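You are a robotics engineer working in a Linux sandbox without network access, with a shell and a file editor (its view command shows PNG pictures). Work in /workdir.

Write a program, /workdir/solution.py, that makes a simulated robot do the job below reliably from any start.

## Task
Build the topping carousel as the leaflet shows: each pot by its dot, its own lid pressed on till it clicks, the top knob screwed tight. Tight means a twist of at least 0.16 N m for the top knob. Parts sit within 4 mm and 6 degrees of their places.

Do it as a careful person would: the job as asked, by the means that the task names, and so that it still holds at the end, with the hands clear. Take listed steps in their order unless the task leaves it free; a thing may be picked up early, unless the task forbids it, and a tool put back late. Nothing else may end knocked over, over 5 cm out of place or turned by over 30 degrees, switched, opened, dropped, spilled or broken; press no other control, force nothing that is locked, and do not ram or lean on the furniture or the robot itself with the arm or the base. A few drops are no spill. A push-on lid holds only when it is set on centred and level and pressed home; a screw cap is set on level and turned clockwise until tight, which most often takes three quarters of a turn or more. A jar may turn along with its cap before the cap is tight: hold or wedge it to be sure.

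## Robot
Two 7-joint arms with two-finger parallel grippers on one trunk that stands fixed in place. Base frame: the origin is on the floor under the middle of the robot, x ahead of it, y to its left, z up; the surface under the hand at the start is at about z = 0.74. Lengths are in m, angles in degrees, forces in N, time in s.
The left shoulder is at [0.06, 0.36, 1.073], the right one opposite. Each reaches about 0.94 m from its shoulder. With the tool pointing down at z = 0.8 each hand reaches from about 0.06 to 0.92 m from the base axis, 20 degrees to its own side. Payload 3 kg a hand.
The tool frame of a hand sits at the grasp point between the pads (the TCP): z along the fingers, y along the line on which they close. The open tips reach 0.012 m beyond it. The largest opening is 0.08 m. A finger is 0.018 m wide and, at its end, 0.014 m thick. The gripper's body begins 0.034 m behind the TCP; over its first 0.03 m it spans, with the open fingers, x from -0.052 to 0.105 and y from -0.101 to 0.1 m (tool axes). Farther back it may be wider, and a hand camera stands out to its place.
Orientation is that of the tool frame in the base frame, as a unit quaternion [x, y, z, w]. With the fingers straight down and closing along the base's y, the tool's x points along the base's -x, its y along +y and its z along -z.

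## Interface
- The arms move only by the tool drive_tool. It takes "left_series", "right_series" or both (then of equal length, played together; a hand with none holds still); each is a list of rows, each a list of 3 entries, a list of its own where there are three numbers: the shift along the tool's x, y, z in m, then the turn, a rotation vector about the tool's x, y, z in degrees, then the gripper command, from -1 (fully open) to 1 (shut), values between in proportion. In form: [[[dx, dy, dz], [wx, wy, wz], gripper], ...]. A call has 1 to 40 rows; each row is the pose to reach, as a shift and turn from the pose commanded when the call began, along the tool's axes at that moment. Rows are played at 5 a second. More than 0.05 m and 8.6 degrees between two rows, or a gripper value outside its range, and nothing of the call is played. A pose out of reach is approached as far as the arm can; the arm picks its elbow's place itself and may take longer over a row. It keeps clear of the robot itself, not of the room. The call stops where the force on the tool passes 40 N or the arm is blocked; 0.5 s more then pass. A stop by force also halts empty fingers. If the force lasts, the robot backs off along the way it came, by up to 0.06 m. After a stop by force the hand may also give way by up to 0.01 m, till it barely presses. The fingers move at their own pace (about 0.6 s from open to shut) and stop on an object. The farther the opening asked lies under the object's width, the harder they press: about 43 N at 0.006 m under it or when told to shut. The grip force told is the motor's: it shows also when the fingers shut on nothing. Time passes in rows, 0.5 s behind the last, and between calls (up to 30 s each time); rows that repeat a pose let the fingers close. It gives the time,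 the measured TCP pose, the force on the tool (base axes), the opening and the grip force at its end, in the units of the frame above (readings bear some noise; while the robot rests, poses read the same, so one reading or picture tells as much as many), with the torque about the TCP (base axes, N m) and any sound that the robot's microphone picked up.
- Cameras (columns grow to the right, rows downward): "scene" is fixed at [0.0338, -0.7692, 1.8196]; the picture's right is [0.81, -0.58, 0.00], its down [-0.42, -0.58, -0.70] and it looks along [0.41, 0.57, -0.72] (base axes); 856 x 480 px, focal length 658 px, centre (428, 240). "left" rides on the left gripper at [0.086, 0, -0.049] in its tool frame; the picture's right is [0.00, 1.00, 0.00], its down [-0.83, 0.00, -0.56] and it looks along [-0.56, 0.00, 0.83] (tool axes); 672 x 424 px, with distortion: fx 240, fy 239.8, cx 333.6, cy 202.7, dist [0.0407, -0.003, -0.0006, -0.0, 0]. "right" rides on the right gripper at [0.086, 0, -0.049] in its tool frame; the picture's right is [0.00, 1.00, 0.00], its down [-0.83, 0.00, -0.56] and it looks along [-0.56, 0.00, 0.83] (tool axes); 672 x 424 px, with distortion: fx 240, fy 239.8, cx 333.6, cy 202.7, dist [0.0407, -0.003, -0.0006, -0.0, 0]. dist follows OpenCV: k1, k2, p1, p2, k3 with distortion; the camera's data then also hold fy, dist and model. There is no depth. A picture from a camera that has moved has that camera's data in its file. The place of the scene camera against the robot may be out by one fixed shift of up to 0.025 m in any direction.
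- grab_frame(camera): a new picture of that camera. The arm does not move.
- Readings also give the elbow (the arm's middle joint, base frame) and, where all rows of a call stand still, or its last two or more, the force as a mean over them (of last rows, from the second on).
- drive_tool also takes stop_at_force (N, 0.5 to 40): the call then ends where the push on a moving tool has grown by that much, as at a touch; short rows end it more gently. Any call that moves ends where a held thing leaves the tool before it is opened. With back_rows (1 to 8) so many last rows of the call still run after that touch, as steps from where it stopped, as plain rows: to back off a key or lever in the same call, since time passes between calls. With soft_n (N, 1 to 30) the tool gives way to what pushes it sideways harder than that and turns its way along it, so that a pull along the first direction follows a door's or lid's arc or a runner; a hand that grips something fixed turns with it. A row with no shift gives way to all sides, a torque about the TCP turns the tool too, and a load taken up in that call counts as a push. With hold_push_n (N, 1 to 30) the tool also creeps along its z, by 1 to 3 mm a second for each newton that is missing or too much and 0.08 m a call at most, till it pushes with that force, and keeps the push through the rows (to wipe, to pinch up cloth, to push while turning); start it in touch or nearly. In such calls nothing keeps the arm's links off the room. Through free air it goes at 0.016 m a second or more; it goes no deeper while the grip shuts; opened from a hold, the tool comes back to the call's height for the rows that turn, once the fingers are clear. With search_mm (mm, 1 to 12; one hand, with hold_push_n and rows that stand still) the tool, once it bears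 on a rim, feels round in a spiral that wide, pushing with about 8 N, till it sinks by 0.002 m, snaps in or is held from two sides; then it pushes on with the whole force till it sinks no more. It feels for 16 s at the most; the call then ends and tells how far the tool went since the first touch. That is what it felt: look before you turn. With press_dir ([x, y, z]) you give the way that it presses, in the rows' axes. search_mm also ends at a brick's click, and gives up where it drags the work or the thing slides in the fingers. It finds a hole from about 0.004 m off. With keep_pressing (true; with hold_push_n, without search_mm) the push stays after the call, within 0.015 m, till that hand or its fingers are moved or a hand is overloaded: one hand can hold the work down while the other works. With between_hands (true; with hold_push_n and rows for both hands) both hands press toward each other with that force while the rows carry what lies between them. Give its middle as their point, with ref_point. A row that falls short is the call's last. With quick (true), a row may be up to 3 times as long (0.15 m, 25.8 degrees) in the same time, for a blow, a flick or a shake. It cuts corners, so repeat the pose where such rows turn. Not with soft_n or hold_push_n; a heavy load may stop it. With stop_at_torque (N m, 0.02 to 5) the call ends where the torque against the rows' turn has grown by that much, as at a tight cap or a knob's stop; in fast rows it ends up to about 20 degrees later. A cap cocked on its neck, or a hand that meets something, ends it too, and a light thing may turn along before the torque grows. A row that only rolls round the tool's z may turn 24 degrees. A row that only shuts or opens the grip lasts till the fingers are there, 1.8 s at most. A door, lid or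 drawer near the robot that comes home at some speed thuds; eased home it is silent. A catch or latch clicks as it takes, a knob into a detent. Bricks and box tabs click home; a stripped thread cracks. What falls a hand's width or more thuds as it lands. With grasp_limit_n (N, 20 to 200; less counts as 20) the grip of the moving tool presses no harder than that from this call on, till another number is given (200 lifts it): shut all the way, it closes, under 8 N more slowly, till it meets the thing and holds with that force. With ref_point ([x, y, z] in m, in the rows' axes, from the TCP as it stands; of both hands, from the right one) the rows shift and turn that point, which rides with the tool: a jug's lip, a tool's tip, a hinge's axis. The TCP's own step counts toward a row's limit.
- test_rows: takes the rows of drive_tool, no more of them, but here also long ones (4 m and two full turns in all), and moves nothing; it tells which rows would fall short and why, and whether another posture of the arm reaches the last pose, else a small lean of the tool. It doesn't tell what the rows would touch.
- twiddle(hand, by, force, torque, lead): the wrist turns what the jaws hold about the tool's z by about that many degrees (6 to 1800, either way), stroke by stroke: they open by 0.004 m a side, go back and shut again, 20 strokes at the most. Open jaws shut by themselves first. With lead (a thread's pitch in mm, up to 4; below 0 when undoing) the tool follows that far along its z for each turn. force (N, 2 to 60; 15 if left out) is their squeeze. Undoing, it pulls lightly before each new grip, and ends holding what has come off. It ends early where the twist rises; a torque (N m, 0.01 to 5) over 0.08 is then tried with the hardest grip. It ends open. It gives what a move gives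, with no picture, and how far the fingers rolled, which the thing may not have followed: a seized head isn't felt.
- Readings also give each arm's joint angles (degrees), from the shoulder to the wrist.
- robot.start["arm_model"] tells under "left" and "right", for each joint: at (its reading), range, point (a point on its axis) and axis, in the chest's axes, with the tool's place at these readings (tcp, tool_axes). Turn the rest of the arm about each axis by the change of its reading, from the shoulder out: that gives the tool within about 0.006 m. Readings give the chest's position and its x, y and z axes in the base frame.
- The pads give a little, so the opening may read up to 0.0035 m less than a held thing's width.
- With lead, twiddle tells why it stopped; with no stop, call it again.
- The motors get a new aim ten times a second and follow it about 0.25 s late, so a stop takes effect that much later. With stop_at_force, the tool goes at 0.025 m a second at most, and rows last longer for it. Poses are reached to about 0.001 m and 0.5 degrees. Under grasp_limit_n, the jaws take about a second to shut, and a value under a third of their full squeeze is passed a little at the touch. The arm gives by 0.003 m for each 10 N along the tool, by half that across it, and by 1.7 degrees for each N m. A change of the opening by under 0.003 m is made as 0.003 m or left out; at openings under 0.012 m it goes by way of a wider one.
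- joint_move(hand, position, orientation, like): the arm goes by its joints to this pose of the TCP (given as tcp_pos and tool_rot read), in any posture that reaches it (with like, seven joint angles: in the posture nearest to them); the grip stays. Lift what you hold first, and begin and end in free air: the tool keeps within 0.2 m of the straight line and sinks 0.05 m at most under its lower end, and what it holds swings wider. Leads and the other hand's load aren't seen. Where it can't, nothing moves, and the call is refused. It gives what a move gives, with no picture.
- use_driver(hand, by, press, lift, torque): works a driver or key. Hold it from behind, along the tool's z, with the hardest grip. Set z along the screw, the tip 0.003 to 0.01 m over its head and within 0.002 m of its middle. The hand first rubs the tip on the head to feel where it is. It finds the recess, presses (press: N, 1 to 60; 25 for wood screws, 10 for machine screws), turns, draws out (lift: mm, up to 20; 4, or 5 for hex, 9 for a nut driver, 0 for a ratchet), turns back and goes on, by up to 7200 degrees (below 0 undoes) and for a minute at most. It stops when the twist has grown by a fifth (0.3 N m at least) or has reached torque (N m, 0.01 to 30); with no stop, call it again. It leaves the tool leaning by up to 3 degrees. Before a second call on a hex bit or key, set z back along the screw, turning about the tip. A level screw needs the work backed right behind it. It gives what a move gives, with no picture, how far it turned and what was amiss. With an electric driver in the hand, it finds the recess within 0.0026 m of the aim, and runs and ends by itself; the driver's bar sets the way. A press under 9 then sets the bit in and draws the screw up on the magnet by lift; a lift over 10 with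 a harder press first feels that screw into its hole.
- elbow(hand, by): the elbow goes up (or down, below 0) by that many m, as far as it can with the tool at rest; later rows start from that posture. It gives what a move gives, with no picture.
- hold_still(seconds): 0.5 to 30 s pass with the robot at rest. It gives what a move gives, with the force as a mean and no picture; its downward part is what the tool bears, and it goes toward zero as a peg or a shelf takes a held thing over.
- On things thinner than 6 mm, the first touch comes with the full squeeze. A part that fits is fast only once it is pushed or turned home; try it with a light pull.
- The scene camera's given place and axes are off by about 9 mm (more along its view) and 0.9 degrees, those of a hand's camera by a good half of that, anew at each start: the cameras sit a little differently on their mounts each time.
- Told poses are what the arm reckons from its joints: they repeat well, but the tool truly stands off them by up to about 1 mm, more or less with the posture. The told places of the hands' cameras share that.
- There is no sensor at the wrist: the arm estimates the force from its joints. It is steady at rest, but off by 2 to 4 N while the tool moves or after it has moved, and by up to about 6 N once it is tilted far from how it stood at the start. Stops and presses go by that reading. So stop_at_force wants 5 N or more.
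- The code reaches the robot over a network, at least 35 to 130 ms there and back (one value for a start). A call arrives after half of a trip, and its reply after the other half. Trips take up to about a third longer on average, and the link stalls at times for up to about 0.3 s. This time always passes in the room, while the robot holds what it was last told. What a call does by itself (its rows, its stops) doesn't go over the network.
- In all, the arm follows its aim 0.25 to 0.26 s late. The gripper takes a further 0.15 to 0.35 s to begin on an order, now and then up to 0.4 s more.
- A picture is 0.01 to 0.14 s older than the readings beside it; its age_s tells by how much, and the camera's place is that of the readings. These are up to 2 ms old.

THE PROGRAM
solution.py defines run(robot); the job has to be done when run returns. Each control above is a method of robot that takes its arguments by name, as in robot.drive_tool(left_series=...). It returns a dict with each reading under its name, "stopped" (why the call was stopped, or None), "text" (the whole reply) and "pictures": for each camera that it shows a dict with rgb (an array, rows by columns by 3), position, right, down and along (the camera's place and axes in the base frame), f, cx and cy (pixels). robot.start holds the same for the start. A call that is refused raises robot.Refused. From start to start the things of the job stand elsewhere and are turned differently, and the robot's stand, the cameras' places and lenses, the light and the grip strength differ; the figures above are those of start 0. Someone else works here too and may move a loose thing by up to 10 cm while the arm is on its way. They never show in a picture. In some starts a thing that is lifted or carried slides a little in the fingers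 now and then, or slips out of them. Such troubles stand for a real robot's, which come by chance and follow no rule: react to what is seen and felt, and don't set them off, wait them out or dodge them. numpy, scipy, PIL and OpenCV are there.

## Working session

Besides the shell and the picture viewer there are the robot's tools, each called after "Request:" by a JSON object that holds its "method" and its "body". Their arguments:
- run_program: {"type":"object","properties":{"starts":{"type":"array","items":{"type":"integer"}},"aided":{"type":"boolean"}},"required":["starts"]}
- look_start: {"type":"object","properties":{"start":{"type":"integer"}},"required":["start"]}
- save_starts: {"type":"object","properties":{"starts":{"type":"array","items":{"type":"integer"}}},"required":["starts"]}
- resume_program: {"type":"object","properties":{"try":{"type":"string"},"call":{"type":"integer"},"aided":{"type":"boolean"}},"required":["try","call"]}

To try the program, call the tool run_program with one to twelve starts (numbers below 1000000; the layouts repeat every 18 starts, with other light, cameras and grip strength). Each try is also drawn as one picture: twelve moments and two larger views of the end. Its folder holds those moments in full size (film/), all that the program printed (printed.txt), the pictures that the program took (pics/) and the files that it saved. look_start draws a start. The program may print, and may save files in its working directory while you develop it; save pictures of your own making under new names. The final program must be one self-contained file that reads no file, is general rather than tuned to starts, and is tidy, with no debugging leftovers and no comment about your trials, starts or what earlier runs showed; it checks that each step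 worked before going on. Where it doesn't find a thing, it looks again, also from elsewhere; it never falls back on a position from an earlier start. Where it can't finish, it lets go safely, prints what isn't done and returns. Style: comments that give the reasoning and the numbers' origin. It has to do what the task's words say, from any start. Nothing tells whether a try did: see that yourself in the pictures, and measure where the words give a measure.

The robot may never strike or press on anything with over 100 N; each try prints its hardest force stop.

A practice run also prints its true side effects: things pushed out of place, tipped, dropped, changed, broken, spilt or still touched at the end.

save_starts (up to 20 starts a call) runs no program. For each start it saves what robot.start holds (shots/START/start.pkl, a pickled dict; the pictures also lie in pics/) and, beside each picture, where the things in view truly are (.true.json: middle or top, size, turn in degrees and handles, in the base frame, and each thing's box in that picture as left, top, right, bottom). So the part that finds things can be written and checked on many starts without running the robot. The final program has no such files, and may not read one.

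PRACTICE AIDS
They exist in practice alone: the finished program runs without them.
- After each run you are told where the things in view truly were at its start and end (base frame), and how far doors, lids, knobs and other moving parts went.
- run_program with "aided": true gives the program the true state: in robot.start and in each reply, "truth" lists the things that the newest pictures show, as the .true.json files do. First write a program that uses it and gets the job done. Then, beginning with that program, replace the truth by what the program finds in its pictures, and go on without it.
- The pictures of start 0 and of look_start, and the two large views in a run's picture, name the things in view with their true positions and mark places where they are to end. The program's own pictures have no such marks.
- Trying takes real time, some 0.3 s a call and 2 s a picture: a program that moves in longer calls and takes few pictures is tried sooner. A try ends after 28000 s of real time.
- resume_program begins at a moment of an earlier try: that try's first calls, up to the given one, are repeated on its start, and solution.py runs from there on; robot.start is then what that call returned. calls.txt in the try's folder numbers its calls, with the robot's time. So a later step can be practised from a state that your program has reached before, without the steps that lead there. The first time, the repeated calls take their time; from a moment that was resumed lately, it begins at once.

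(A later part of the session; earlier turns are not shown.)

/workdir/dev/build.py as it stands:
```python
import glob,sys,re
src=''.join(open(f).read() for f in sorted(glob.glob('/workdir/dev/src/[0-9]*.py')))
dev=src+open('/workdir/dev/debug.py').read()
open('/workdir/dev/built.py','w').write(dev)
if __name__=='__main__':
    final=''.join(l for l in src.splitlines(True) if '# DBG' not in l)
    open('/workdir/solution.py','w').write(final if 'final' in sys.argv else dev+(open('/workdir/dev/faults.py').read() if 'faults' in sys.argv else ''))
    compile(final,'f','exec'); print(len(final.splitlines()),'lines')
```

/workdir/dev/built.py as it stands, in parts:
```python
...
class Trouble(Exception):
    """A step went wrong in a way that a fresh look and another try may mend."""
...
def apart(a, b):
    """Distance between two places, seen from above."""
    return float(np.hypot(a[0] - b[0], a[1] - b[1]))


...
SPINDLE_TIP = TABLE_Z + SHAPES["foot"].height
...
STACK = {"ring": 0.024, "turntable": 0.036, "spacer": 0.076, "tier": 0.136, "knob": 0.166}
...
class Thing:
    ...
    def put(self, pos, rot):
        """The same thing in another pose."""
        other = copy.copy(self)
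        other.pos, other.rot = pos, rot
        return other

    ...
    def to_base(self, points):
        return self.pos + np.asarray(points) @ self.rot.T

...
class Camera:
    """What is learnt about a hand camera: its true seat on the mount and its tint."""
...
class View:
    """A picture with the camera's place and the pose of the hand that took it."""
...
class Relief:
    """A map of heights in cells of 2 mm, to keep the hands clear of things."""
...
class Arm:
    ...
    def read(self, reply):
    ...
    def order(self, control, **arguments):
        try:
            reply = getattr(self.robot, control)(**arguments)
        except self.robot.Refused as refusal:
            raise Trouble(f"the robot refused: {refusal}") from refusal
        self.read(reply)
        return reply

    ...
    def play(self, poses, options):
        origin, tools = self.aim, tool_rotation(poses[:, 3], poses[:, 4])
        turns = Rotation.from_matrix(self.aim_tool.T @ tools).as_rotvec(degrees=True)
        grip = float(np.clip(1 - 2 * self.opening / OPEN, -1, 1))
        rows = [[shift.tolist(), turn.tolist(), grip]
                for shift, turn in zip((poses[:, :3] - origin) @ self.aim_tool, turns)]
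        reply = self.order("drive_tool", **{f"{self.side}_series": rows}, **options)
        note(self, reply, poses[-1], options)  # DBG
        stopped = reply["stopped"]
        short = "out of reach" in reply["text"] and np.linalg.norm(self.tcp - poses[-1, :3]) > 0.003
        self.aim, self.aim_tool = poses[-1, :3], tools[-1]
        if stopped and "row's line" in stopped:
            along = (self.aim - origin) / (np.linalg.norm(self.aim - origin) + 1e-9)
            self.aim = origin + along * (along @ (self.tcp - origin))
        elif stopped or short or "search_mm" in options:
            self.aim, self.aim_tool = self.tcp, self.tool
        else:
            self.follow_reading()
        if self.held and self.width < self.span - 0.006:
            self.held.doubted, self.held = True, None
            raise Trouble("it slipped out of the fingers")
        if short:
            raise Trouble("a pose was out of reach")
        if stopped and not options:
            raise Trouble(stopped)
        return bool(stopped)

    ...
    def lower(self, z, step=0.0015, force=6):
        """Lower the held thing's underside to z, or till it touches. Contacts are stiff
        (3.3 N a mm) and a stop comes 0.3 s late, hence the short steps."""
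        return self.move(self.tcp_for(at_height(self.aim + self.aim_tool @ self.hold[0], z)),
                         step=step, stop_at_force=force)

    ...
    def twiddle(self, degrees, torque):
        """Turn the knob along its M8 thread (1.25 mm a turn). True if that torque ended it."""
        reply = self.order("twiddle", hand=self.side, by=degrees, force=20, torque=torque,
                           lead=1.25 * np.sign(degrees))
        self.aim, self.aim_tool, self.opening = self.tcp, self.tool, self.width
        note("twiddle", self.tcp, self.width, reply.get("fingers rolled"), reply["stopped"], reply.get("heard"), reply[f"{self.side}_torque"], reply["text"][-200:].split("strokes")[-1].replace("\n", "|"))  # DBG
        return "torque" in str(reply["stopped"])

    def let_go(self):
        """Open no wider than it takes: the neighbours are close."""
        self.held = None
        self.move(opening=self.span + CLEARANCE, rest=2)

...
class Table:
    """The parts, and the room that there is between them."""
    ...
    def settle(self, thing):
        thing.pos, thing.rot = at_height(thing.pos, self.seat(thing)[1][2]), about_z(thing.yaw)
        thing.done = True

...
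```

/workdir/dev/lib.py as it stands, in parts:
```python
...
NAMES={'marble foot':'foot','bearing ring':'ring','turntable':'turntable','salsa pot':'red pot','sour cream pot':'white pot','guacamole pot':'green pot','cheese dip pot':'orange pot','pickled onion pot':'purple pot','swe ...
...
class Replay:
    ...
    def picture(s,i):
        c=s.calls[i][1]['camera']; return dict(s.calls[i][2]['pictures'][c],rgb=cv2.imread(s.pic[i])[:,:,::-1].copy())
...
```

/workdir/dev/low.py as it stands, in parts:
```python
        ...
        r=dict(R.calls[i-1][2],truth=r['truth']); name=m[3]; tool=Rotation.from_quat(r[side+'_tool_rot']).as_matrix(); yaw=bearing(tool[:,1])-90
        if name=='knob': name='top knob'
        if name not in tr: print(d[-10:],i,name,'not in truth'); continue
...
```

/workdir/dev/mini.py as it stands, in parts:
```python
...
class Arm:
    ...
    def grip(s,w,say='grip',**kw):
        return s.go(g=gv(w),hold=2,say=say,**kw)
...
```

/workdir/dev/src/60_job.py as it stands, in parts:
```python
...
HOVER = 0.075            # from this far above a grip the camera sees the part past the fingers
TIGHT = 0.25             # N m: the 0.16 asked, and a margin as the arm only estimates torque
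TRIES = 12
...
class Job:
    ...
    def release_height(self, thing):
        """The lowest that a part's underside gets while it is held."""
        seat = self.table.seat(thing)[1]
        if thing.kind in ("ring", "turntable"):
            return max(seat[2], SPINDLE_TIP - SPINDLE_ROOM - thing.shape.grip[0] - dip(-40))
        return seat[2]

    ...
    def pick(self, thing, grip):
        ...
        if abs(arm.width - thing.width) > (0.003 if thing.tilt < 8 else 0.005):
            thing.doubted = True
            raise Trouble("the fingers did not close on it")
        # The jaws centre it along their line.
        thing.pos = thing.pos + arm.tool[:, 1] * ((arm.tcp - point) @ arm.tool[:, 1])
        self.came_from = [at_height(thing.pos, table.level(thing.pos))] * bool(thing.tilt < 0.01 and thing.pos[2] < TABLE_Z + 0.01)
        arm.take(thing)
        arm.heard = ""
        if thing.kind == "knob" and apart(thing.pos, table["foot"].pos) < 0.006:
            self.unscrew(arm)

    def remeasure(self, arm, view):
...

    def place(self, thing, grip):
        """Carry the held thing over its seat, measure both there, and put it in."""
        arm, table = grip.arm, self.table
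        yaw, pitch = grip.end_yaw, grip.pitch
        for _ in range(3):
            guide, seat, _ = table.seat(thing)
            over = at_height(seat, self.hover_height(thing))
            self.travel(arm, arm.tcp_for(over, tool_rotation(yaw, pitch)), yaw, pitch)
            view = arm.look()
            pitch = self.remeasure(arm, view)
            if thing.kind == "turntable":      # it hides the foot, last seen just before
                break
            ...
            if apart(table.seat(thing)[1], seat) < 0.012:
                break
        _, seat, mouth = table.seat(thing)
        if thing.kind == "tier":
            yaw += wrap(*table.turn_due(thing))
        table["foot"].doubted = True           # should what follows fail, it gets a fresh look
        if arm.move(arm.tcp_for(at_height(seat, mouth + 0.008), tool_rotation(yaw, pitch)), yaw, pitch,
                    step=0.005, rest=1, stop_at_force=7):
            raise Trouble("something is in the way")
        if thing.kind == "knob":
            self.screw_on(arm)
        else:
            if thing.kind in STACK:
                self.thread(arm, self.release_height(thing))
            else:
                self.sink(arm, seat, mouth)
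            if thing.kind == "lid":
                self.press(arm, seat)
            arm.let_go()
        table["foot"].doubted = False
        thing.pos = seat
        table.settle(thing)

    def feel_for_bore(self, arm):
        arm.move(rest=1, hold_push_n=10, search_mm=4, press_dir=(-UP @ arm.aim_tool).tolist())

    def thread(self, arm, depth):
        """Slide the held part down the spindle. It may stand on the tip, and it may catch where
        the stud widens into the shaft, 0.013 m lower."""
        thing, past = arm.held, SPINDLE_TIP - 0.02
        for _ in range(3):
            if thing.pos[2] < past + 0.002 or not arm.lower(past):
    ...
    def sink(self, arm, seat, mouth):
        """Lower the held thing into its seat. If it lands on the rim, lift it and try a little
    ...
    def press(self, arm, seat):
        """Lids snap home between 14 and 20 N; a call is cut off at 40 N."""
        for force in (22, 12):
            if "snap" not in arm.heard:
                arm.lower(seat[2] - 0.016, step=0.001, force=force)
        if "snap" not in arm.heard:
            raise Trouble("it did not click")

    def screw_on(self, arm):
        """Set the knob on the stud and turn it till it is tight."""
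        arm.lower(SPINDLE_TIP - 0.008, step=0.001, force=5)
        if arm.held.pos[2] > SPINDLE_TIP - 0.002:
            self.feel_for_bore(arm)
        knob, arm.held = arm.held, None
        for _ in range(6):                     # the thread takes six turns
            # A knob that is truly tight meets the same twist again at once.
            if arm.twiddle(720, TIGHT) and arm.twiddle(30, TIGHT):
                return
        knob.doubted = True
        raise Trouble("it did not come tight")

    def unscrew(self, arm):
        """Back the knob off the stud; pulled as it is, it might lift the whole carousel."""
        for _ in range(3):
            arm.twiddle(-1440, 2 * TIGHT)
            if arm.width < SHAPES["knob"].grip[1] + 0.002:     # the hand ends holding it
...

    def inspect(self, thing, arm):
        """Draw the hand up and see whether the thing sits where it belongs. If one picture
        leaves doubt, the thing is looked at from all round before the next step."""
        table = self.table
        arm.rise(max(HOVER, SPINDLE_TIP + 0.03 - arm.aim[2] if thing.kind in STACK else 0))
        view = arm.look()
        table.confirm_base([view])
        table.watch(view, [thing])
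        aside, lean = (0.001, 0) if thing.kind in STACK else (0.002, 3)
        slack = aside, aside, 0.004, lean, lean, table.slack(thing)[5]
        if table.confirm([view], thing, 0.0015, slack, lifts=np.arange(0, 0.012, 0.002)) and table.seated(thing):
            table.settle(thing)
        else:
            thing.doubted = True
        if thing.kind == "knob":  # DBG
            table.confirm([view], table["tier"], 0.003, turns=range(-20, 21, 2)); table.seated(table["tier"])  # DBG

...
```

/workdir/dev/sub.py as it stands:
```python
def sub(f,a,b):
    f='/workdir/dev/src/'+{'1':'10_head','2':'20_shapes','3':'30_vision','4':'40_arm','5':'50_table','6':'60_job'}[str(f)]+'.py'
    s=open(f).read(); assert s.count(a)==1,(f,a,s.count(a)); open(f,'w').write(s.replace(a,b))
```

```bash
cd /workdir/dev; cat dump.py lib.py ideal.py; cat p.py
```

```text
"""Replay a run with the code as built and keep every search for a fallen thing."""
from lib import *
d='/workdir/runs/'+sys.argv[1]
if 'faults' in sys.argv: exec(open('/workdir/dev/faults.py').read(),built.__dict__)
R=Replay(d); 
oi=View.__init__
def init(s,picture,camera,width): oi(s,picture,camera,width); s.call=R.i-1
View.__init__=init
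osf=Table.search_fallen
def sf(s,views,thing):
    st=dict(run=sys.argv[1],call=R.i,name=thing.name,things=[(t.pos,t.rot,t.done) for t in s.things],
        table={k:(v.heights.astype(np.float32) if isinstance(v,Relief) else v) for k,v in s.__dict__.items() if k!='things'},
        views=[(v.call,dict(v.camera.__dict__),v.width) for v in views])
    osf(s,views,thing)
    st['old']=(thing.pos,thing.rot)
    import gzip; pickle.dump(st,gzip.open(f'/workdir/dev/eps/{sys.argv[1]}_{R.i:03d}.pkl','wb'))
Table.search_fallen=sf
try: built.run(R)
except End as e: print('end',e)
print(d,R.i,len(R.calls))
import glob,pickle,json,time,sys,os
sys.path.insert(0,'/workdir/dev')
import build
from built import *
import built
from geo import tile
np.set_printoptions(precision=4,suppress=True,linewidth=170)
def lview(l,cam): return View(l['pic'],cam,l['w'])
def show(v,things,others=(),scale=3,pad=25,full=False,gain=1.0):
    P=[t.outline(v,others)[0] for t in things]; P=np.vstack(P); H,W=v.image.shape[:2]
    uv=v.project(P) if len(P) else np.array([[0,0],[W,H]])
    lo=np.clip(uv.min(0)-pad,0,[W-10,H-10]).astype(int); hi=np.clip(uv.max(0)+pad,10,[W,H]).astype(int)
    if full: lo=np.array([0,0]); hi=np.array([W,H])
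    im=np.clip(v.image*gain*(0.6+0.4*v.free[...,None]),0,255).astype(np.uint8)
    im=cv2.resize(im[lo[1]:hi[1],lo[0]:hi[0],::-1],None,fx=scale,fy=scale,interpolation=cv2.INTER_CUBIC)
    for q in (uv-lo+0.5)*scale-0.5: cv2.circle(im,(int(round(q[0])),int(round(q[1]))),1,(255,255,0),-1)
    return im[::-1,::-1].copy()
NAMES={'marble foot':'foot','bearing ring':'ring','turntable':'turntable','salsa pot':'red pot','sour cream pot':'white pot','guacamole pot':'green pot','cheese dip pot':'orange pot','pickled onion pot':'purple pot','sweet corn pot':'yellow pot','spacer column':'spacer','bottle tier':'tier','red sauce bottle':'red bottle','green sauce bottle':'green bottle'}
def truth(lst): return {NAMES.get(t['name'],t['name']):np.array([t['centre'][0],t['centre'][1],t['foot_top_z'][0]]) for t in lst}

class End(Exception): pass
class Replay:
    replay=True
    class Refused(Exception): pass
    def __init__(s,d):
        s.d=d; s.start,s.calls=pickle.load(open(d+'/calls.pkl','rb')); s.i=0
        s.files=[f for f in sorted(glob.glob(d+'/pics/*.png'),key=lambda f:int(os.path.basename(f).split('_')[0])) if int(os.path.basename(f).split('_')[0])>0]
        s.pic={i:f for i,f in zip([i for i,c in enumerate(s.calls) if c[0]=='grab_frame'],s.files)}
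    def picture(s,i):
        c=s.calls[i][1]['camera']; return dict(s.calls[i][2]['pictures'][c],rgb=cv2.imread(s.pic[i])[:,:,::-1].copy())
    def __getattr__(s,name):
        def call(**kw):
            if s.i>=len(s.calls) or s.calls[s.i][0]!=name: raise End(f'{s.i} {name}')
            r=dict(s.calls[s.i][2])
            if name=='grab_frame': r['pictures']={kw['camera']:s.picture(s.i)}
            s.i+=1; return r
        return call
# A stand-in that follows the rows exactly, to check the control flow without the simulator.
class Ideal:
    replay=True
    class Refused(Exception): pass
    def __init__(s,n):
        s.start=pickle.load(open(f'/workdir/shots/{n}/start.pkl','rb')); s.state=dict(s.start)

def spy(d, calls, what=None):
    """Replay a run and draw the fits made at these call numbers."""
    R=Replay(d); built._NOTES.clear(); built._CALLS.clear(); shots=[]
    orig=built.evidence
    def ev(views,thing,others=()):
        r=orig(views,thing,others)
        if R.i in calls and sys._getframe(1).f_code.co_name in ('confirm','seen_in_hand') and (what is None or what in thing.name):
            im=show(views[0],[thing],others,scale=2 if thing.kind not in('turntable','foot') else 1,pad=18)
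            cv2.putText(im,f'{R.i} {thing.name} {r[0]:.2f}',(2,12),0,0.45,(255,255,255),1); shots.append(im)
        if R.i>max(calls): raise End
        return r
    built.evidence=ev
    try: built.run(R)
    except End as e: print('end',e)
    finally: built.evidence=orig
    return shots
from lib import *
import io, contextlib as cl
def layouts():
    out={}
    for d in sorted(glob.glob('/workdir/runs/01[89]_*')+glob.glob('/workdir/runs/020_*')):
        n=int(d.split('start')[1])
        if not os.path.exists(d+'/table.pkl') or n==15 and not os.path.exists(d+'/fixed'):
            from s1 import survey
            job,_=survey(d); tb=job.table
            pickle.dump(([(t.pos, t.rot) for t in tb.things], {k: (v.heights if isinstance(v, Relief) else v) for k, v in tb.__dict__.items() if k != 'things'}), open(d+'/table.pkl', 'wb')); open(d+'/fixed','w')
        out[n]=d
    return dict(sorted(out.items()))
def load_table(d):
    poses,attrs=pickle.load(open(d+'/table.pkl','rb')); tb=Table()
    for t,(p,r) in zip(tb.things,poses): t.pos,t.rot=p,r
    for k,v in attrs.items(): setattr(tb,k,Relief(v) if isinstance(v,np.ndarray) and v.ndim==2 else v)
    if 'fixed' in attrs:
        f=attrs['fixed']; tb.leaflet=Relief(f*(f>0.7495)); tb.rims=Relief(np.float32(f*(f<0.7495))).widened(0.002)
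    return tb
class Replay:   # the name keeps the debug tail from writing files
    class Refused(Exception): pass
    def __init__(s,d):
        s.start=pickle.load(open(d+'/calls.pkl','rb'))[0]; s.state={k:v for k,v in s.start.items() if k!='pictures'}; s.job=None; s.target=None; s.log=[]; s.t=0
    def arm(s,side): return s.job.arms[side=='right']
    def put(s,side,tcp,tool):
        a=s.arm(side); s.state[side+'_tcp_pos']=tcp; s.state[side+'_tool_rot']=Rotation.from_matrix(tool).as_quat()
    def drive_tool(s,**kw):
        side='left' if 'left_series' in kw else 'right'; rows=kw[side+'_series']; a=s.arm(side); poses=s.poses
        sh=np.array([[0,0,0]]+[r[0] for r in rows]); tr=Rotation.from_rotvec([[0,0,0]]+[r[1] for r in rows],degrees=True)
        assert np.linalg.norm(np.diff(sh,axis=0),axis=1).max()<=0.05 and np.degrees((tr[:-1].inv()*tr[1:]).magnitude()).max()<=8.6 and len(rows)<=40
        tools=tool_rotation(poses[:,3],poses[:,4]); strain,ang=a.chain.solve(poses[:,:3],poses[:,3],tools)
        if np.isinf(strain).any(): s.log.append(f'reach {side} {poses[np.isinf(strain)][0].round(2)} x{np.isinf(strain).sum()}')
        if len(poses)>3 and 'stop_at_force' not in kw and sys._getframe(4).f_code.co_name=='travel':
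            _,pts=a.body(poses,a.width); rel=s.job.table.relief([a.held]+s.skip)
            hit=(pts[...,2]<rel.widened(0.004).at(pts)).any(1)
            if hit[2:].any(): s.log.append(f'near {side} {a.held and a.held.name} {poses[hit][-1].round(2)} x{hit.sum()}')
            if s.job.table.off_walls(pts).min()<0: s.log.append(f'wall {side} {s.job.table.off_walls(pts).min():.3f}')
        s.put(side,poses[-1,:3],tools[-1]); s.state[side+'_joint angles']=ang[-1]; s.t+=0.2*len(rows)+0.7
        w=(1-rows[-1][2])/2*OPEN
        s.state[side+'_width']=s.target.width if w==0 and not a.held else a.width if w==0 else w
        return dict(s.state,stopped=None,text='',time_s=s.t)
    def joint_move(s,hand,position,orientation,like):
        s.put(hand,np.array(position),Rotation.from_quat(orientation).as_matrix()); s.state[hand+'_joint angles']=like
        return dict(s.state,stopped=None,text='')
class IArm(Arm):
    def look(s): return None
    def play(s,poses,options): s.robot.poses=poses; return Arm.play(s,poses,options)
class ITable(Table):
    def confirm(s,views,thing,*a,**k): thing.doubted=False; return True
    def confirm_base(s,v): s['foot'].doubted=False; return True
    def watch(s,*a): pass
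class IJob(Job):
    def __init__(s,d,change=None):
        s.robot=R=Replay(d); Job.__init__(s,R); R.job=s; R.skip=[]; s.table=load_table(d); s.table.__class__=ITable
        for a in s.arms: a.__class__=IArm
        s.picks=[]; s.change=change
    def survey(s):
        for a in s.arms: s.park(a)
    def find(s,thing):
        thing.doubted=False
        if thing.tilt<35 and not thing.done: thing.rot=about_z(thing.yaw)
    def remeasure(s,arm,view): return arm.angles()[1]
    def advance(s,thing):
        if s.change: s.change(s,thing)
        Job.advance(s,thing)
    def pick(s,thing,grip): s.robot.target=thing; s.picks.append((thing.name,grip)); Job.pick(s,thing,grip)
    def thread(s,arm,depth): arm.lower(depth,step=0.02)
    def sink(s,arm,seat,mouth): arm.lower(seat[2],step=0.02)
    def press(s,*a): pass
    def screw_on(s,arm): arm.lower(TABLE_Z+STACK['knob'],step=0.02); arm.held=None
def trial(d,change=None,label=''):
    built._NOTES.clear(); t0=time.process_time(); job=IJob(d,change); out=io.StringIO()
    with cl.redirect_stdout(out): job.build()
    cnt=collections.Counter(n for n,g in job.picks)
    print(label,'%.0fs'%(time.process_time()-t0),'MISSING '+next(n for n in ORDER if not job.table[n].done) if not all(job.table[n].done for n in ORDER) else 'ok','extra',{k:v-1 for k,v in cnt.items() if v>1},set(out.getvalue().splitlines()) or '',job.robot.log[:4] or '',flush=True)
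    return job
if __name__=='__main__':
    L=layouts()
    for n in map(int,sys.argv[1:]): trial(L[n],label=n)
# p.py RUN:call,call ...  pictures taken at or after those calls
from lib import *
ims=[]
for a in sys.argv[1:]:
    d,cs=a.split(':'); R=Replay('/workdir/runs/'+d)
    for c in cs.split(','):
        lo,hi=(c.split('-')+[c])[:2]
        for i in [i for i in R.pic if int(lo)<=i+1<=int(hi)]:
            im=cv2.imread(R.pic[i])[::-1,::-1].copy(); cv2.putText(im,f'{d} {i+1}',(4,16),0,0.55,(0,255,255),1); ims.append(im)
while len(ims)%3: ims.append(ims[0]*0)
cv2.imwrite('m.png',np.vstack([np.hstack(ims[i:i+3]) for i in range(0,len(ims),3)])); print(len(ims))
```

```bash
cd /workdir/dev; cp -r src src_v3; cat > /tmp/e1.py <<'E'
from sub import sub
sub(4,'''        """Turn the knob along its M8 thread (1.25 mm a turn). True if that torque ended it."""
        reply = self.order("twiddle", hand=self.side, by=degrees, force=20, torque=torque,
                           lead=1.25 * np.sign(degrees))
''','''        """Turn the knob down its M8 thread (1.25 mm a turn). True if it would go no farther:
        the twist reached that torque, or the pads slipped, as they do from about 0.35 N m on."""
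        reply = self.order("twiddle", hand=self.side, by=degrees, force=30, torque=torque, lead=1.25)
''')
sub(4,'''        return "torque" in str(reply["stopped"])
''','''        stopped = reply["stopped"]
        if stopped and "torque" not in stopped and "too hard" not in stopped:
            raise Trouble(stopped)
        return bool(stopped)
''')
sub(6,'''TIGHT = 0.25             # N m: the 0.16 asked, and a margin as the arm only estimates torque''',
'''TIGHT = 0.35             # N m: the 0.16 asked, and twice the scatter of the arm's estimate''')
sub(6,'''        if thing.kind == "knob" and apart(thing.pos, table["foot"].pos) < 0.006:
            self.unscrew(arm)
''','')
sub(6,'''    def place(self, thing, grip):
        """Carry the held thing over its seat, measure both there, and put it in."""
        arm, table = grip.arm, self.table
''','''    def line_up(self, thing, grip):
        """Carry the held thing over its seat, measure both there, and bring it down to the mouth."""
        arm, table = grip.arm, self.table
''')
sub(6,'''            raise Trouble("something is in the way")
        if thing.kind == "knob":
            self.screw_on(arm)
        else:
            if thing.kind in STACK:
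                self.thread(arm, self.release_height(thing))
            else:
                self.sink(arm, seat, mouth)
            if thing.kind == "lid":
                self.press(arm, seat)
            arm.let_go()
        table["foot"].doubted = False
        thing.pos = seat
        table.settle(thing)
''','''            raise Trouble("something is in the way")

    def place(self, thing, grip):
        """Put the held thing in its seat, and let go of it."""
        arm, table = grip.arm, self.table
        # A knob that is on its stud already stays there: lifted, it might take the carousel along.
        if thing.kind != "knob" or apart(thing.pos, table["foot"].pos) > 0.006:
            self.line_up(thing, grip)
        _, seat, mouth = table.seat(thing)
        if thing.kind == "knob":
            self.screw_on(arm)
        else:
            if thing.kind in STACK:
                self.thread(arm, self.release_height(thing))
            else:
                self.sink(arm, seat, mouth)
            if thing.kind == "lid":
                self.press(arm, seat)
            arm.let_go()
        table["foot"].doubted = False
        thing.pos = seat
        table.settle(thing)
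''')
s=open('src/60_job.py').read()
a=s.index('    def screw_on(self, arm):'); b=s.index('    def inspect(self, thing, arm):')
s=s[:a]+'''    def screw_on(self, arm):
        """Set the knob on the stud and turn it till it is tight."""
        knob = arm.held
        if knob.pos[2] > SPINDLE_TIP + 0.004:
            arm.lower(SPINDLE_TIP - 0.008, step=0.001, force=5)
            if knob.pos[2] > SPINDLE_TIP - 0.002:
                self.feel_for_bore(arm)
        arm.held, knob.doubted, stops = None, True, 0
        # The thread takes six turns. One stop may be a false reading, so it takes two.
        for _ in range(10):
            stops += arm.twiddle(720, TIGHT)
            if stops == 2:
                knob.doubted = False
                return
        raise Trouble("it did not come tight")

'''+s[b:]
open('src/60_job.py','w').write(s)
E
python3 /tmp/e1.py 2>&1 || PYTHONPATH=. python3 /tmp/e1.py; python3 build.py; grep -h -B8 -m1 "twiddle" ../runs/02[13]*/notes.txt | grep -v twiddle | cut -c1-220 | tail -40
```

```text
Traceback (most recent call last):
  File "/tmp/e1.py", line 1, in <module>
    from sub import sub
ModuleNotFoundError: No module named 'sub'
1811 lines
371  875.4 dots [1.4 0.  0.  0.  0.  0. ]
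371  875.4 confirm tier [0.6832 0.3027 0.8754] [ 0.3  0.2 -0.6] yaw 86.7 tilt 0.0 e 0.62 c 0.66
372  877.2     mv l goal [0.6832 0.3038 0.9434] -110/0 err [ 0.1 -0.7 -0.7] F [-1.2 -0.7 -0.6] w 0.0314 j [  24   23  -20  109   10   50 -112] stop_at_f=7 
373  880.3     mv l goal [0.6832 0.3037 0.9274] -110/0 err [-0.3 -0.6  4.5] F [-1.5 -0.9  3.6] w 0.0314 j [  25   24  -22  109   12   49 -112] stop_at_f=5 stopped in row 13 (left hand): touch
--
343  761.5     mv l goal [0.6214 0.1292 0.96  ] -130/0 err [-1.1  0.2 -0.9] F [-1.2  0.9 -2. ] w 0.031 j [ -8  20  32 113 -14  51 -98]  
344  761.5 in hand knob [ 0.7  0.7 -0.6] lean 1.4 e 0.46
344  761.5 confirm turntable [0.6216 0.1295 0.776 ] [-0.4 -0.3 -0. ] yaw 87.1 tilt 0.0 e 0.55 c 0.68
344  761.5 dots [2. 0. 0. 0. 0. 0.]
344  761.5 confirm tier [0.6209 0.1284 0.8746] [-0.2 -0.6 -1.4] yaw 87.5 tilt 0.0 e 0.65 c 0.60
345  763.4     mv l goal [0.6207 0.1292 0.9436] -130/-0 err [-0.4 -0.5 -0.4] F [-2.4  0.1  0.1] w 0.031 j [ -8  22  32 113 -15  49 -98] stop_at_f=7 
346  763.4 LOW knob
347  767.0     mv l goal [0.6207 0.1292 0.9276] -130/-0 err [1.1 0.  3.7] F [ 3.3 -0.9 -2.9] w 0.031 j [ -7  23  31 114 -16  48 -97] stop_at_f=5 stopped in row 15 (left hand): touch
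--
366  806.9     mv l goal [0.6472 0.1186 0.9582] -110/0 err [-0.4  0.3 -0.3] F [2.  0.9 0.2] w 0.0316 j [ -1  24  26 106 -12  53 -80]  
367  806.9 in hand knob [ 1.  -0.4 -0.6] lean 0.4 e 0.55
367  806.9 confirm turntable [0.6469 0.1199 0.776 ] [-0.4 -0.1 -0. ] yaw 87.2 tilt 0.0 e 0.53 c 0.82
367  806.9 dots [2. 0. 0. 0. 0. 0.]
367  806.9 confirm tier [0.6472 0.119  0.8747] [ 0.1 -0.6 -1.3] yaw 83.6 tilt 0.0 e 0.61 c 0.86
368  808.8     mv l goal [0.6476 0.1187 0.9418] -110/0 err [-0.8 -0.   0. ] F [ 1.4  1.3 -0.2] w 0.0316 j [ -1  25  25 106 -13  52 -79] stop_at_f=7 
369  808.8 LOW knob
370  812.7     mv l goal [0.6475 0.1187 0.9258] -110/0 err [0.  0.3 4. ] F [1.  0.6 1.4] w 0.0316 j [  0  26  25 107 -14  50 -79] stop_at_f=5 stopped in row 16 (left hand): touch
--
334  757.6     mv l goal [0.562  0.0465 0.9599] -100/0 err [-0.5  0.  -0.5] F [-1.5  1.4 -0.9] w 0.0312 j [ 14  16  19 116  -6  49 -64]  
335  757.6 in hand knob [ 1.4  0.4 -0.9] lean 1.6 e 0.49
335  757.6 confirm turntable [0.5616 0.0466 0.776 ] [-0.4 -0.1 -0. ] yaw 92.1 tilt 0.0 e 0.50 c 0.76
335  757.6 dots [2. 0. 0. 0. 0. 0.]
335  757.6 confirm tier [0.5618 0.046  0.8748] [ 0.2 -0.7 -1.2] yaw 92.5 tilt 0.0 e 0.61 c 0.87
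336  759.5     mv l goal [0.5616 0.0471 0.9439] -100/0 err [ 0.1  0.4 -0.1] F [-0.4  0.5 -0.5] w 0.0312 j [ 14  17  18 117  -7  47 -63] stop_at_f=7 
337  759.5 LOW knob
338  763.2     mv l goal [0.5616 0.0472 0.9279] -100/0 err [-0.1 -0.4  3.4] F [-0.5  2.2  1.8] w 0.0312 j [ 14  18  18 117  -8  46 -63] stop_at_f=5 stopped in row 15 (left hand): touch
--
345  797.2 in hand knob [ 0.9  0.2 -1.1] lean 1.1 e 0.53
345  797.2 confirm turntable [0.668  0.2751 0.776 ] [-0.2 -0.3  0. ] yaw 83.6 tilt 0.0 e 0.57 c 0.84
345  797.2 dots [2. 0. 0. 0. 0. 0.]
345  797.2 confirm tier [0.6686 0.2755 0.8758] [ 0.7  0.7 -0.2] yaw 83.1 tilt 0.0 e 0.64 c 0.87
346  799.1     mv l goal [0.6689 0.2764 0.9439] -120/0 err [0.5 0.2 0.6] F [ 0.9  1.3 -0.6] w 0.0312 j [ -23   23   33  111  -16   50 -102] stop_at_f=7 
347  799.1 LOW knob
348  802.7     mv l goal [0.669  0.2764 0.9279] -120/0 err [ 0.  -0.2  6.6] F [ 0.7  0.7 -0.1] w 0.0312 j [ -23   24   33  111  -17   49 -101] stop_at_f=5 stopped in row 14 (left hand): touch
349  808.4     mv l goal [0.669  0.2764 0.9345] -120/0 err [-0.7 -0.2 -2.9] F [ 0.9 -0.4  0.1] w 0.0312 j [ -22   24   32  111  -17   50 -102] hold_push=10 search_mm=4 the left tool went since the first touch: [-0.0007, 
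```

```bash
cd /workdir/dev; cat > bench.py <<'E'
"""Offline check of the search for fallen things, on the kept episodes."""
from lib import *
import gzip
_R={}
def load(f):
    st=pickle.load(gzip.open(f,'rb'))
    if st['run'] not in _R: _R.clear(); _R[st['run']]=Replay('/workdir/runs/'+st['run'])
    R=_R[st['run']]; tb=Table()
    for t,(p,r,d) in zip(tb.things,st['things']): t.pos,t.rot,t.done=p,r,d
    for k,v in st['table'].items(): setattr(tb,k,Relief(v) if isinstance(v,np.ndarray) and v.ndim==2 else v)
    views=[]
    for call,cd,w in st['views']:
        cam=Camera.__new__(Camera); cam.__dict__.update(cd); views.append(View(R.picture(call),cam,w))
    tr=None
    for call,_,_ in st['views']:
        for t in R.calls[call][2].get('truth') or []:
            if tname(t['name'])==st['name']: tr=t
    return st,tb,views,tr
def tname(n):
    if n in NAMES: return NAMES[n]
    return {'top knob':'knob'}.get(n,n)
if __name__=='__main__':
    fs=[f for f in sorted(glob.glob('eps/*.pkl')) if not sys.argv[1:] or any(a in f for a in sys.argv[1:])]
    for f in fs:
        st,tb,views,tr=load(f); th=tb[st['name']]; p,r=st['old']
        o=th.put(p,r) if p is not None else None
        print(os.path.basename(f),st['name'],len(views),'old',o and (o.to_base([0,0,o.shape.height/2]),round(o.tilt),round(o.bottom,3),round(o.top,3)),'true',tr and {k:v for k,v in tr.items() if k not in('name','box')})
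E
python3 bench.py
```

```text
024_start10_168.pkl yellow lid 3 old (array([0.46  , 0.0995, 0.7462]), 0, np.float64(0.739), np.float64(0.754)) true None
024_start10_315.pkl tier 3 old (array([0.805 , 0.3363, 0.7543]), 0, np.float64(0.739), np.float64(0.769)) true {'centre': [0.805, 0.336, 0.755], 'size': [0.16, 0.054, 0.03], 'yaw': -93.0, 'tilt': 0, 'foot_top_z': [0.74, 0.77]}
024_start10_417.pkl knob 3 old (array([0.6466, 0.2802, 0.9277]), 1, np.float64(0.913), np.float64(0.942)) true None
024_start10_449.pkl knob 3 old (array([0.6438, 0.281 , 0.9212]), 1, np.float64(0.907), np.float64(0.935)) true None
024_start10_473.pkl knob 3 old (array([0.6461, 0.2807, 0.9279]), 0, np.float64(0.914), np.float64(0.942)) true None
024_start10_514.pkl green bottle 3 old (array([0.6663, 0.1021, 0.7894]), 0, np.float64(0.744), np.float64(0.834)) true {'centre': [0.667, 0.102, 0.789], 'size': [0.036, 0.036, 0.09], 'yaw': 179.0, 'tilt': 0, 'foot_top_z': [0.744, 0.834]}
024_start10_544.pkl red bottle 3 old (array([0.413 , 0.3541, 0.7588]), 85, np.float64(0.737), np.float64(0.777)) true {'centre': [0.404, 0.325, 0.758], 'size': [0.036, 0.036, 0.09], 'yaw': -19.0, 'tilt': 90, 'foot_top_z': [0.733, 0.783]}
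024_start10_562.pkl red bottle 3 old (array([0.4163, 0.3058, 0.7579]), 90, np.float64(0.74), np.float64(0.775)) true {'centre': [0.417, 0.306, 0.758], 'size': [0.036, 0.036, 0.09], 'yaw': -19.0, 'tilt': 90, 'foot_top_z': [0.734, 0.782]}
024_start10_584.pkl red bottle 3 old (array([0.4433, 0.3618, 0.7857]), 0, np.float64(0.741), np.float64(0.831)) true {'centre': [0.443, 0.362, 0.785], 'size': [0.036, 0.036, 0.09], 'yaw': -176.0, 'tilt': 0, 'foot_top_z': [0.74, 0.83]}
024_start11_261.pkl red lid 3 old (array([ 0.6596, -0.0119,  0.7515]), 0, np.float64(0.744), np.float64(0.759)) true {'centre': [0.659, -0.012, 0.751], 'size': [0.056, 0.056, 0.015], 'yaw': 75.0, 'tilt': 180, 'foot_top_z': [0.744, 0.759]}
024_start12_049.pkl ring 3 old (array([0.7659, 0.5976, 0.7498]), 0, np.float64(0.744), np.float64(0.756)) true {'centre': [0.766, 0.598, 0.75], 'size': [0.054, 0.054, 0.012], 'yaw': -90.0, 'tilt': 0, 'foot_top_z': [0.744, 0.756]}
024_start12_062.pkl ring 3 old (array([0.7659, 0.5976, 0.7495]), 0, np.float64(0.744), np.float64(0.756)) true {'centre': [0.766, 0.598, 0.75], 'size': [0.054, 0.054, 0.012], 'yaw': -90.0, 'tilt': 0, 'foot_top_z': [0.744, 0.756]}
024_start12_075.pkl ring 3 old (array([0.7659, 0.5976, 0.7492]), 0, np.float64(0.743), np.float64(0.755)) true {'centre': [0.766, 0.598, 0.75], 'size': [0.054, 0.054, 0.012], 'yaw': -90.0, 'tilt': 0, 'foot_top_z': [0.744, 0.756]}
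024_start12_212.pkl yellow lid 3 old (array([ 0.6575, -0.2479,  0.7506]), 0, np.float64(0.743), np.float64(0.758)) true None
024_start12_230.pkl yellow lid 3 old (array([0.4898, 0.0671, 0.7465]), 0, np.float64(0.739), np.float64(0.754)) true None
024_start12_351.pkl spacer 3 old (array([0.5751, 0.4566, 0.7737]), 0, np.float64(0.744), np.float64(0.804)) true {'centre': [0.575, 0.457, 0.774], 'size': [0.026, 0.026, 0.06], 'yaw': -144.0, 'tilt': 0, 'foot_top_z': [0.744, 0.804]}
024_start12_383.pkl tier 3 old (array([0.7723, 0.4395, 0.7588]), 0, np.float64(0.744), np.float64(0.774)) true {'centre': [0.772, 0.44, 0.759], 'size': [0.16, 0.054, 0.03], 'yaw': -89.0, 'tilt': 0, 'foot_top_z': [0.744, 0.774]}
024_start12_416.pkl knob 3 old (array([0.6683, 0.3569, 0.7581]), 0, np.float64(0.744), np.float64(0.772)) true None
024_start12_484.pkl knob 3 old (array([0.5848, 0.1787, 0.9319]), 2, np.float64(0.917), np.float64(0.946)) true None
024_start14_164.pkl yellow lid 3 old (array([0.4688, 0.1113, 0.7466]), 0, np.float64(0.739), np.float64(0.754)) true None
024_start14_281.pkl red lid 3 old (array([ 0.3853, -0.0063,  0.7466]), 0, np.float64(0.739), np.float64(0.754)) true {'centre': [0.384, -0.007, 0.747], 'size': [0.056, 0.056, 0.015], 'yaw': 78.0, 'tilt': 0, 'foot_top_z': [0.74, 0.755]}
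024_start14_314.pkl spacer 3 old (array([0.2329, 0.315 , 0.7743]), 70, np.float64(0.752), np.float64(0.797)) true {'centre': [0.583, 0.239, 0.803], 'size': [0.026, 0.026, 0.06], 'yaw': 159.0, 'tilt': 90, 'foot_top_z': [0.784, 0.821]}
024_start15_055.pkl ring 3 old (array([0.839 , 0.0085, 0.768 ]), 57, np.float64(0.742), np.float64(0.794)) true {'centre': [0.682, 0.211, 0.77], 'size': [0.054, 0.054, 0.012], 'yaw': -95.0, 'tilt': 0, 'foot_top_z': [0.764, 0.776]}
024_start15_070.pkl ring 3 old (array([ 0.6827, -0.012 ,  0.7463]), 4, np.float64(0.738), np.float64(0.754)) true {'centre': [0.682, 0.211, 0.77], 'size': [0.054, 0.054, 0.012], 'yaw': -95.0, 'tilt': 0, 'foot_top_z': [0.764, 0.776]}
024_start15_088.pkl ring 3 old None true {'centre': [0.682, 0.211, 0.77], 'size': [0.054, 0.054, 0.012], 'yaw': -95.0, 'tilt': 0, 'foot_top_z': [0.764, 0.776]}
024_start15_107.pkl ring 6 old (array([ 0.2665, -0.051 ,  0.8413]), 46, np.float64(0.818), np.float64(0.864)) true {'centre': [0.682, 0.211, 0.77], 'size': [0.054, 0.054, 0.012], 'yaw': -95.0, 'tilt': 0, 'foot_top_z': [0.764, 0.776]}
024_start15_116.pkl ring 3 old (array([0.2727, 0.151 , 0.9099]), 59, np.float64(0.884), np.float64(0.935)) true {'centre': [0.682, 0.211, 0.77], 'size': [0.054, 0.054, 0.012], 'yaw': -95.0, 'tilt': 0, 'foot_top_z': [0.764, 0.776]}
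024_start15_129.pkl ring 3 old (array([0.6822, 0.2106, 0.7695]), 2, np.float64(0.763), np.float64(0.776)) true {'centre': [0.682, 0.211, 0.77], 'size': [0.054, 0.054, 0.012], 'yaw': -95.0, 'tilt': 0, 'foot_top_z': [0.764, 0.776]}
024_start15_213.pkl orange pot 3 old (array([ 0.7299, -0.0508,  0.7655]), 0, np.float64(0.744), np.float64(0.787)) true {'centre': [0.729, -0.049, 0.765], 'size': [0.052, 0.052, 0.043], 'yaw': -95.0, 'tilt': 0, 'foot_top_z': [0.744, 0.787]}
024_start15_288.pkl yellow lid 3 old (array([ 0.6015, -0.0617,  0.7511]), 0, np.float64(0.744), np.float64(0.759)) true None
024_start15_319.pkl purple lid 3 old (array([ 0.7948, -0.2146,  0.7507]), 0, np.float64(0.743), np.float64(0.758)) true None
024_start15_423.pkl red lid 3 old (array([ 0.5478, -0.1438,  0.7522]), 0, np.float64(0.745), np.float64(0.76)) true {'centre': [0.547, -0.143, 0.755], 'size': [0.056, 0.056, 0.015], 'yaw': -122.0, 'tilt': 7, 'foot_top_z': [0.743, 0.767]}
024_start15_474.pkl tier 3 old (array([0.807 , 0.4124, 0.7588]), 0, np.float64(0.744), np.float64(0.774)) true {'centre': [0.807, 0.413, 0.759], 'size': [0.16, 0.054, 0.03], 'yaw': -95.0, 'tilt': 0, 'foot_top_z': [0.744, 0.774]}
024_start15_560.pkl knob 3 old (array([0.5682, 0.1476, 0.8388]), 167, np.float64(0.823), np.float64(0.856)) true None
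024_start15_572.pkl knob 3 old (array([0.6673, 0.1744, 0.9289]), 1, np.float64(0.914), np.float64(0.943)) true None
024_start15_608.pkl green bottle 3 old (array([0.659 , 0.1188, 0.9239]), 2, np.float64(0.878), np.float64(0.969)) true {'centre': [0.659, 0.119, 0.923], 'size': [0.036, 0.036, 0.09], 'yaw': -85.0, 'tilt': 3, 'foot_top_z': [0.877, 0.969]}
024_start15_626.pkl red bottle 3 old (array([0.8482, 0.2396, 0.7572]), 91, np.float64(0.739), np.float64(0.776)) true {'centre': [0.847, 0.24, 0.758], 'size': [0.036, 0.036, 0.09], 'yaw': -52.0, 'tilt': 90, 'foot_top_z': [0.733, 0.782]}
024_start9_165.pkl yellow lid 3 old (array([ 0.5384, -0.0258,  0.7507]), 0, np.float64(0.743), np.float64(0.758)) true None
024_start9_232.pkl green lid 3 old (array([ 0.6371, -0.0817,  0.7507]), 0, np.float64(0.743), np.float64(0.758)) true {'centre': [0.637, -0.081, 0.751], 'size': [0.056, 0.056, 0.015], 'yaw': 3.0, 'tilt': 0, 'foot_top_z': [0.744, 0.759]}
024_start9_372.pkl tier 3 old (array([0.8423, 0.5336, 0.7927]), 53, np.float64(0.742), np.float64(0.834)) true {'centre': [0.669, 0.257, 0.817], 'size': [0.16, 0.054, 0.03], 'yaw': -88.0, 'tilt': 89, 'foot_top_z': [0.79, 0.845]}
```

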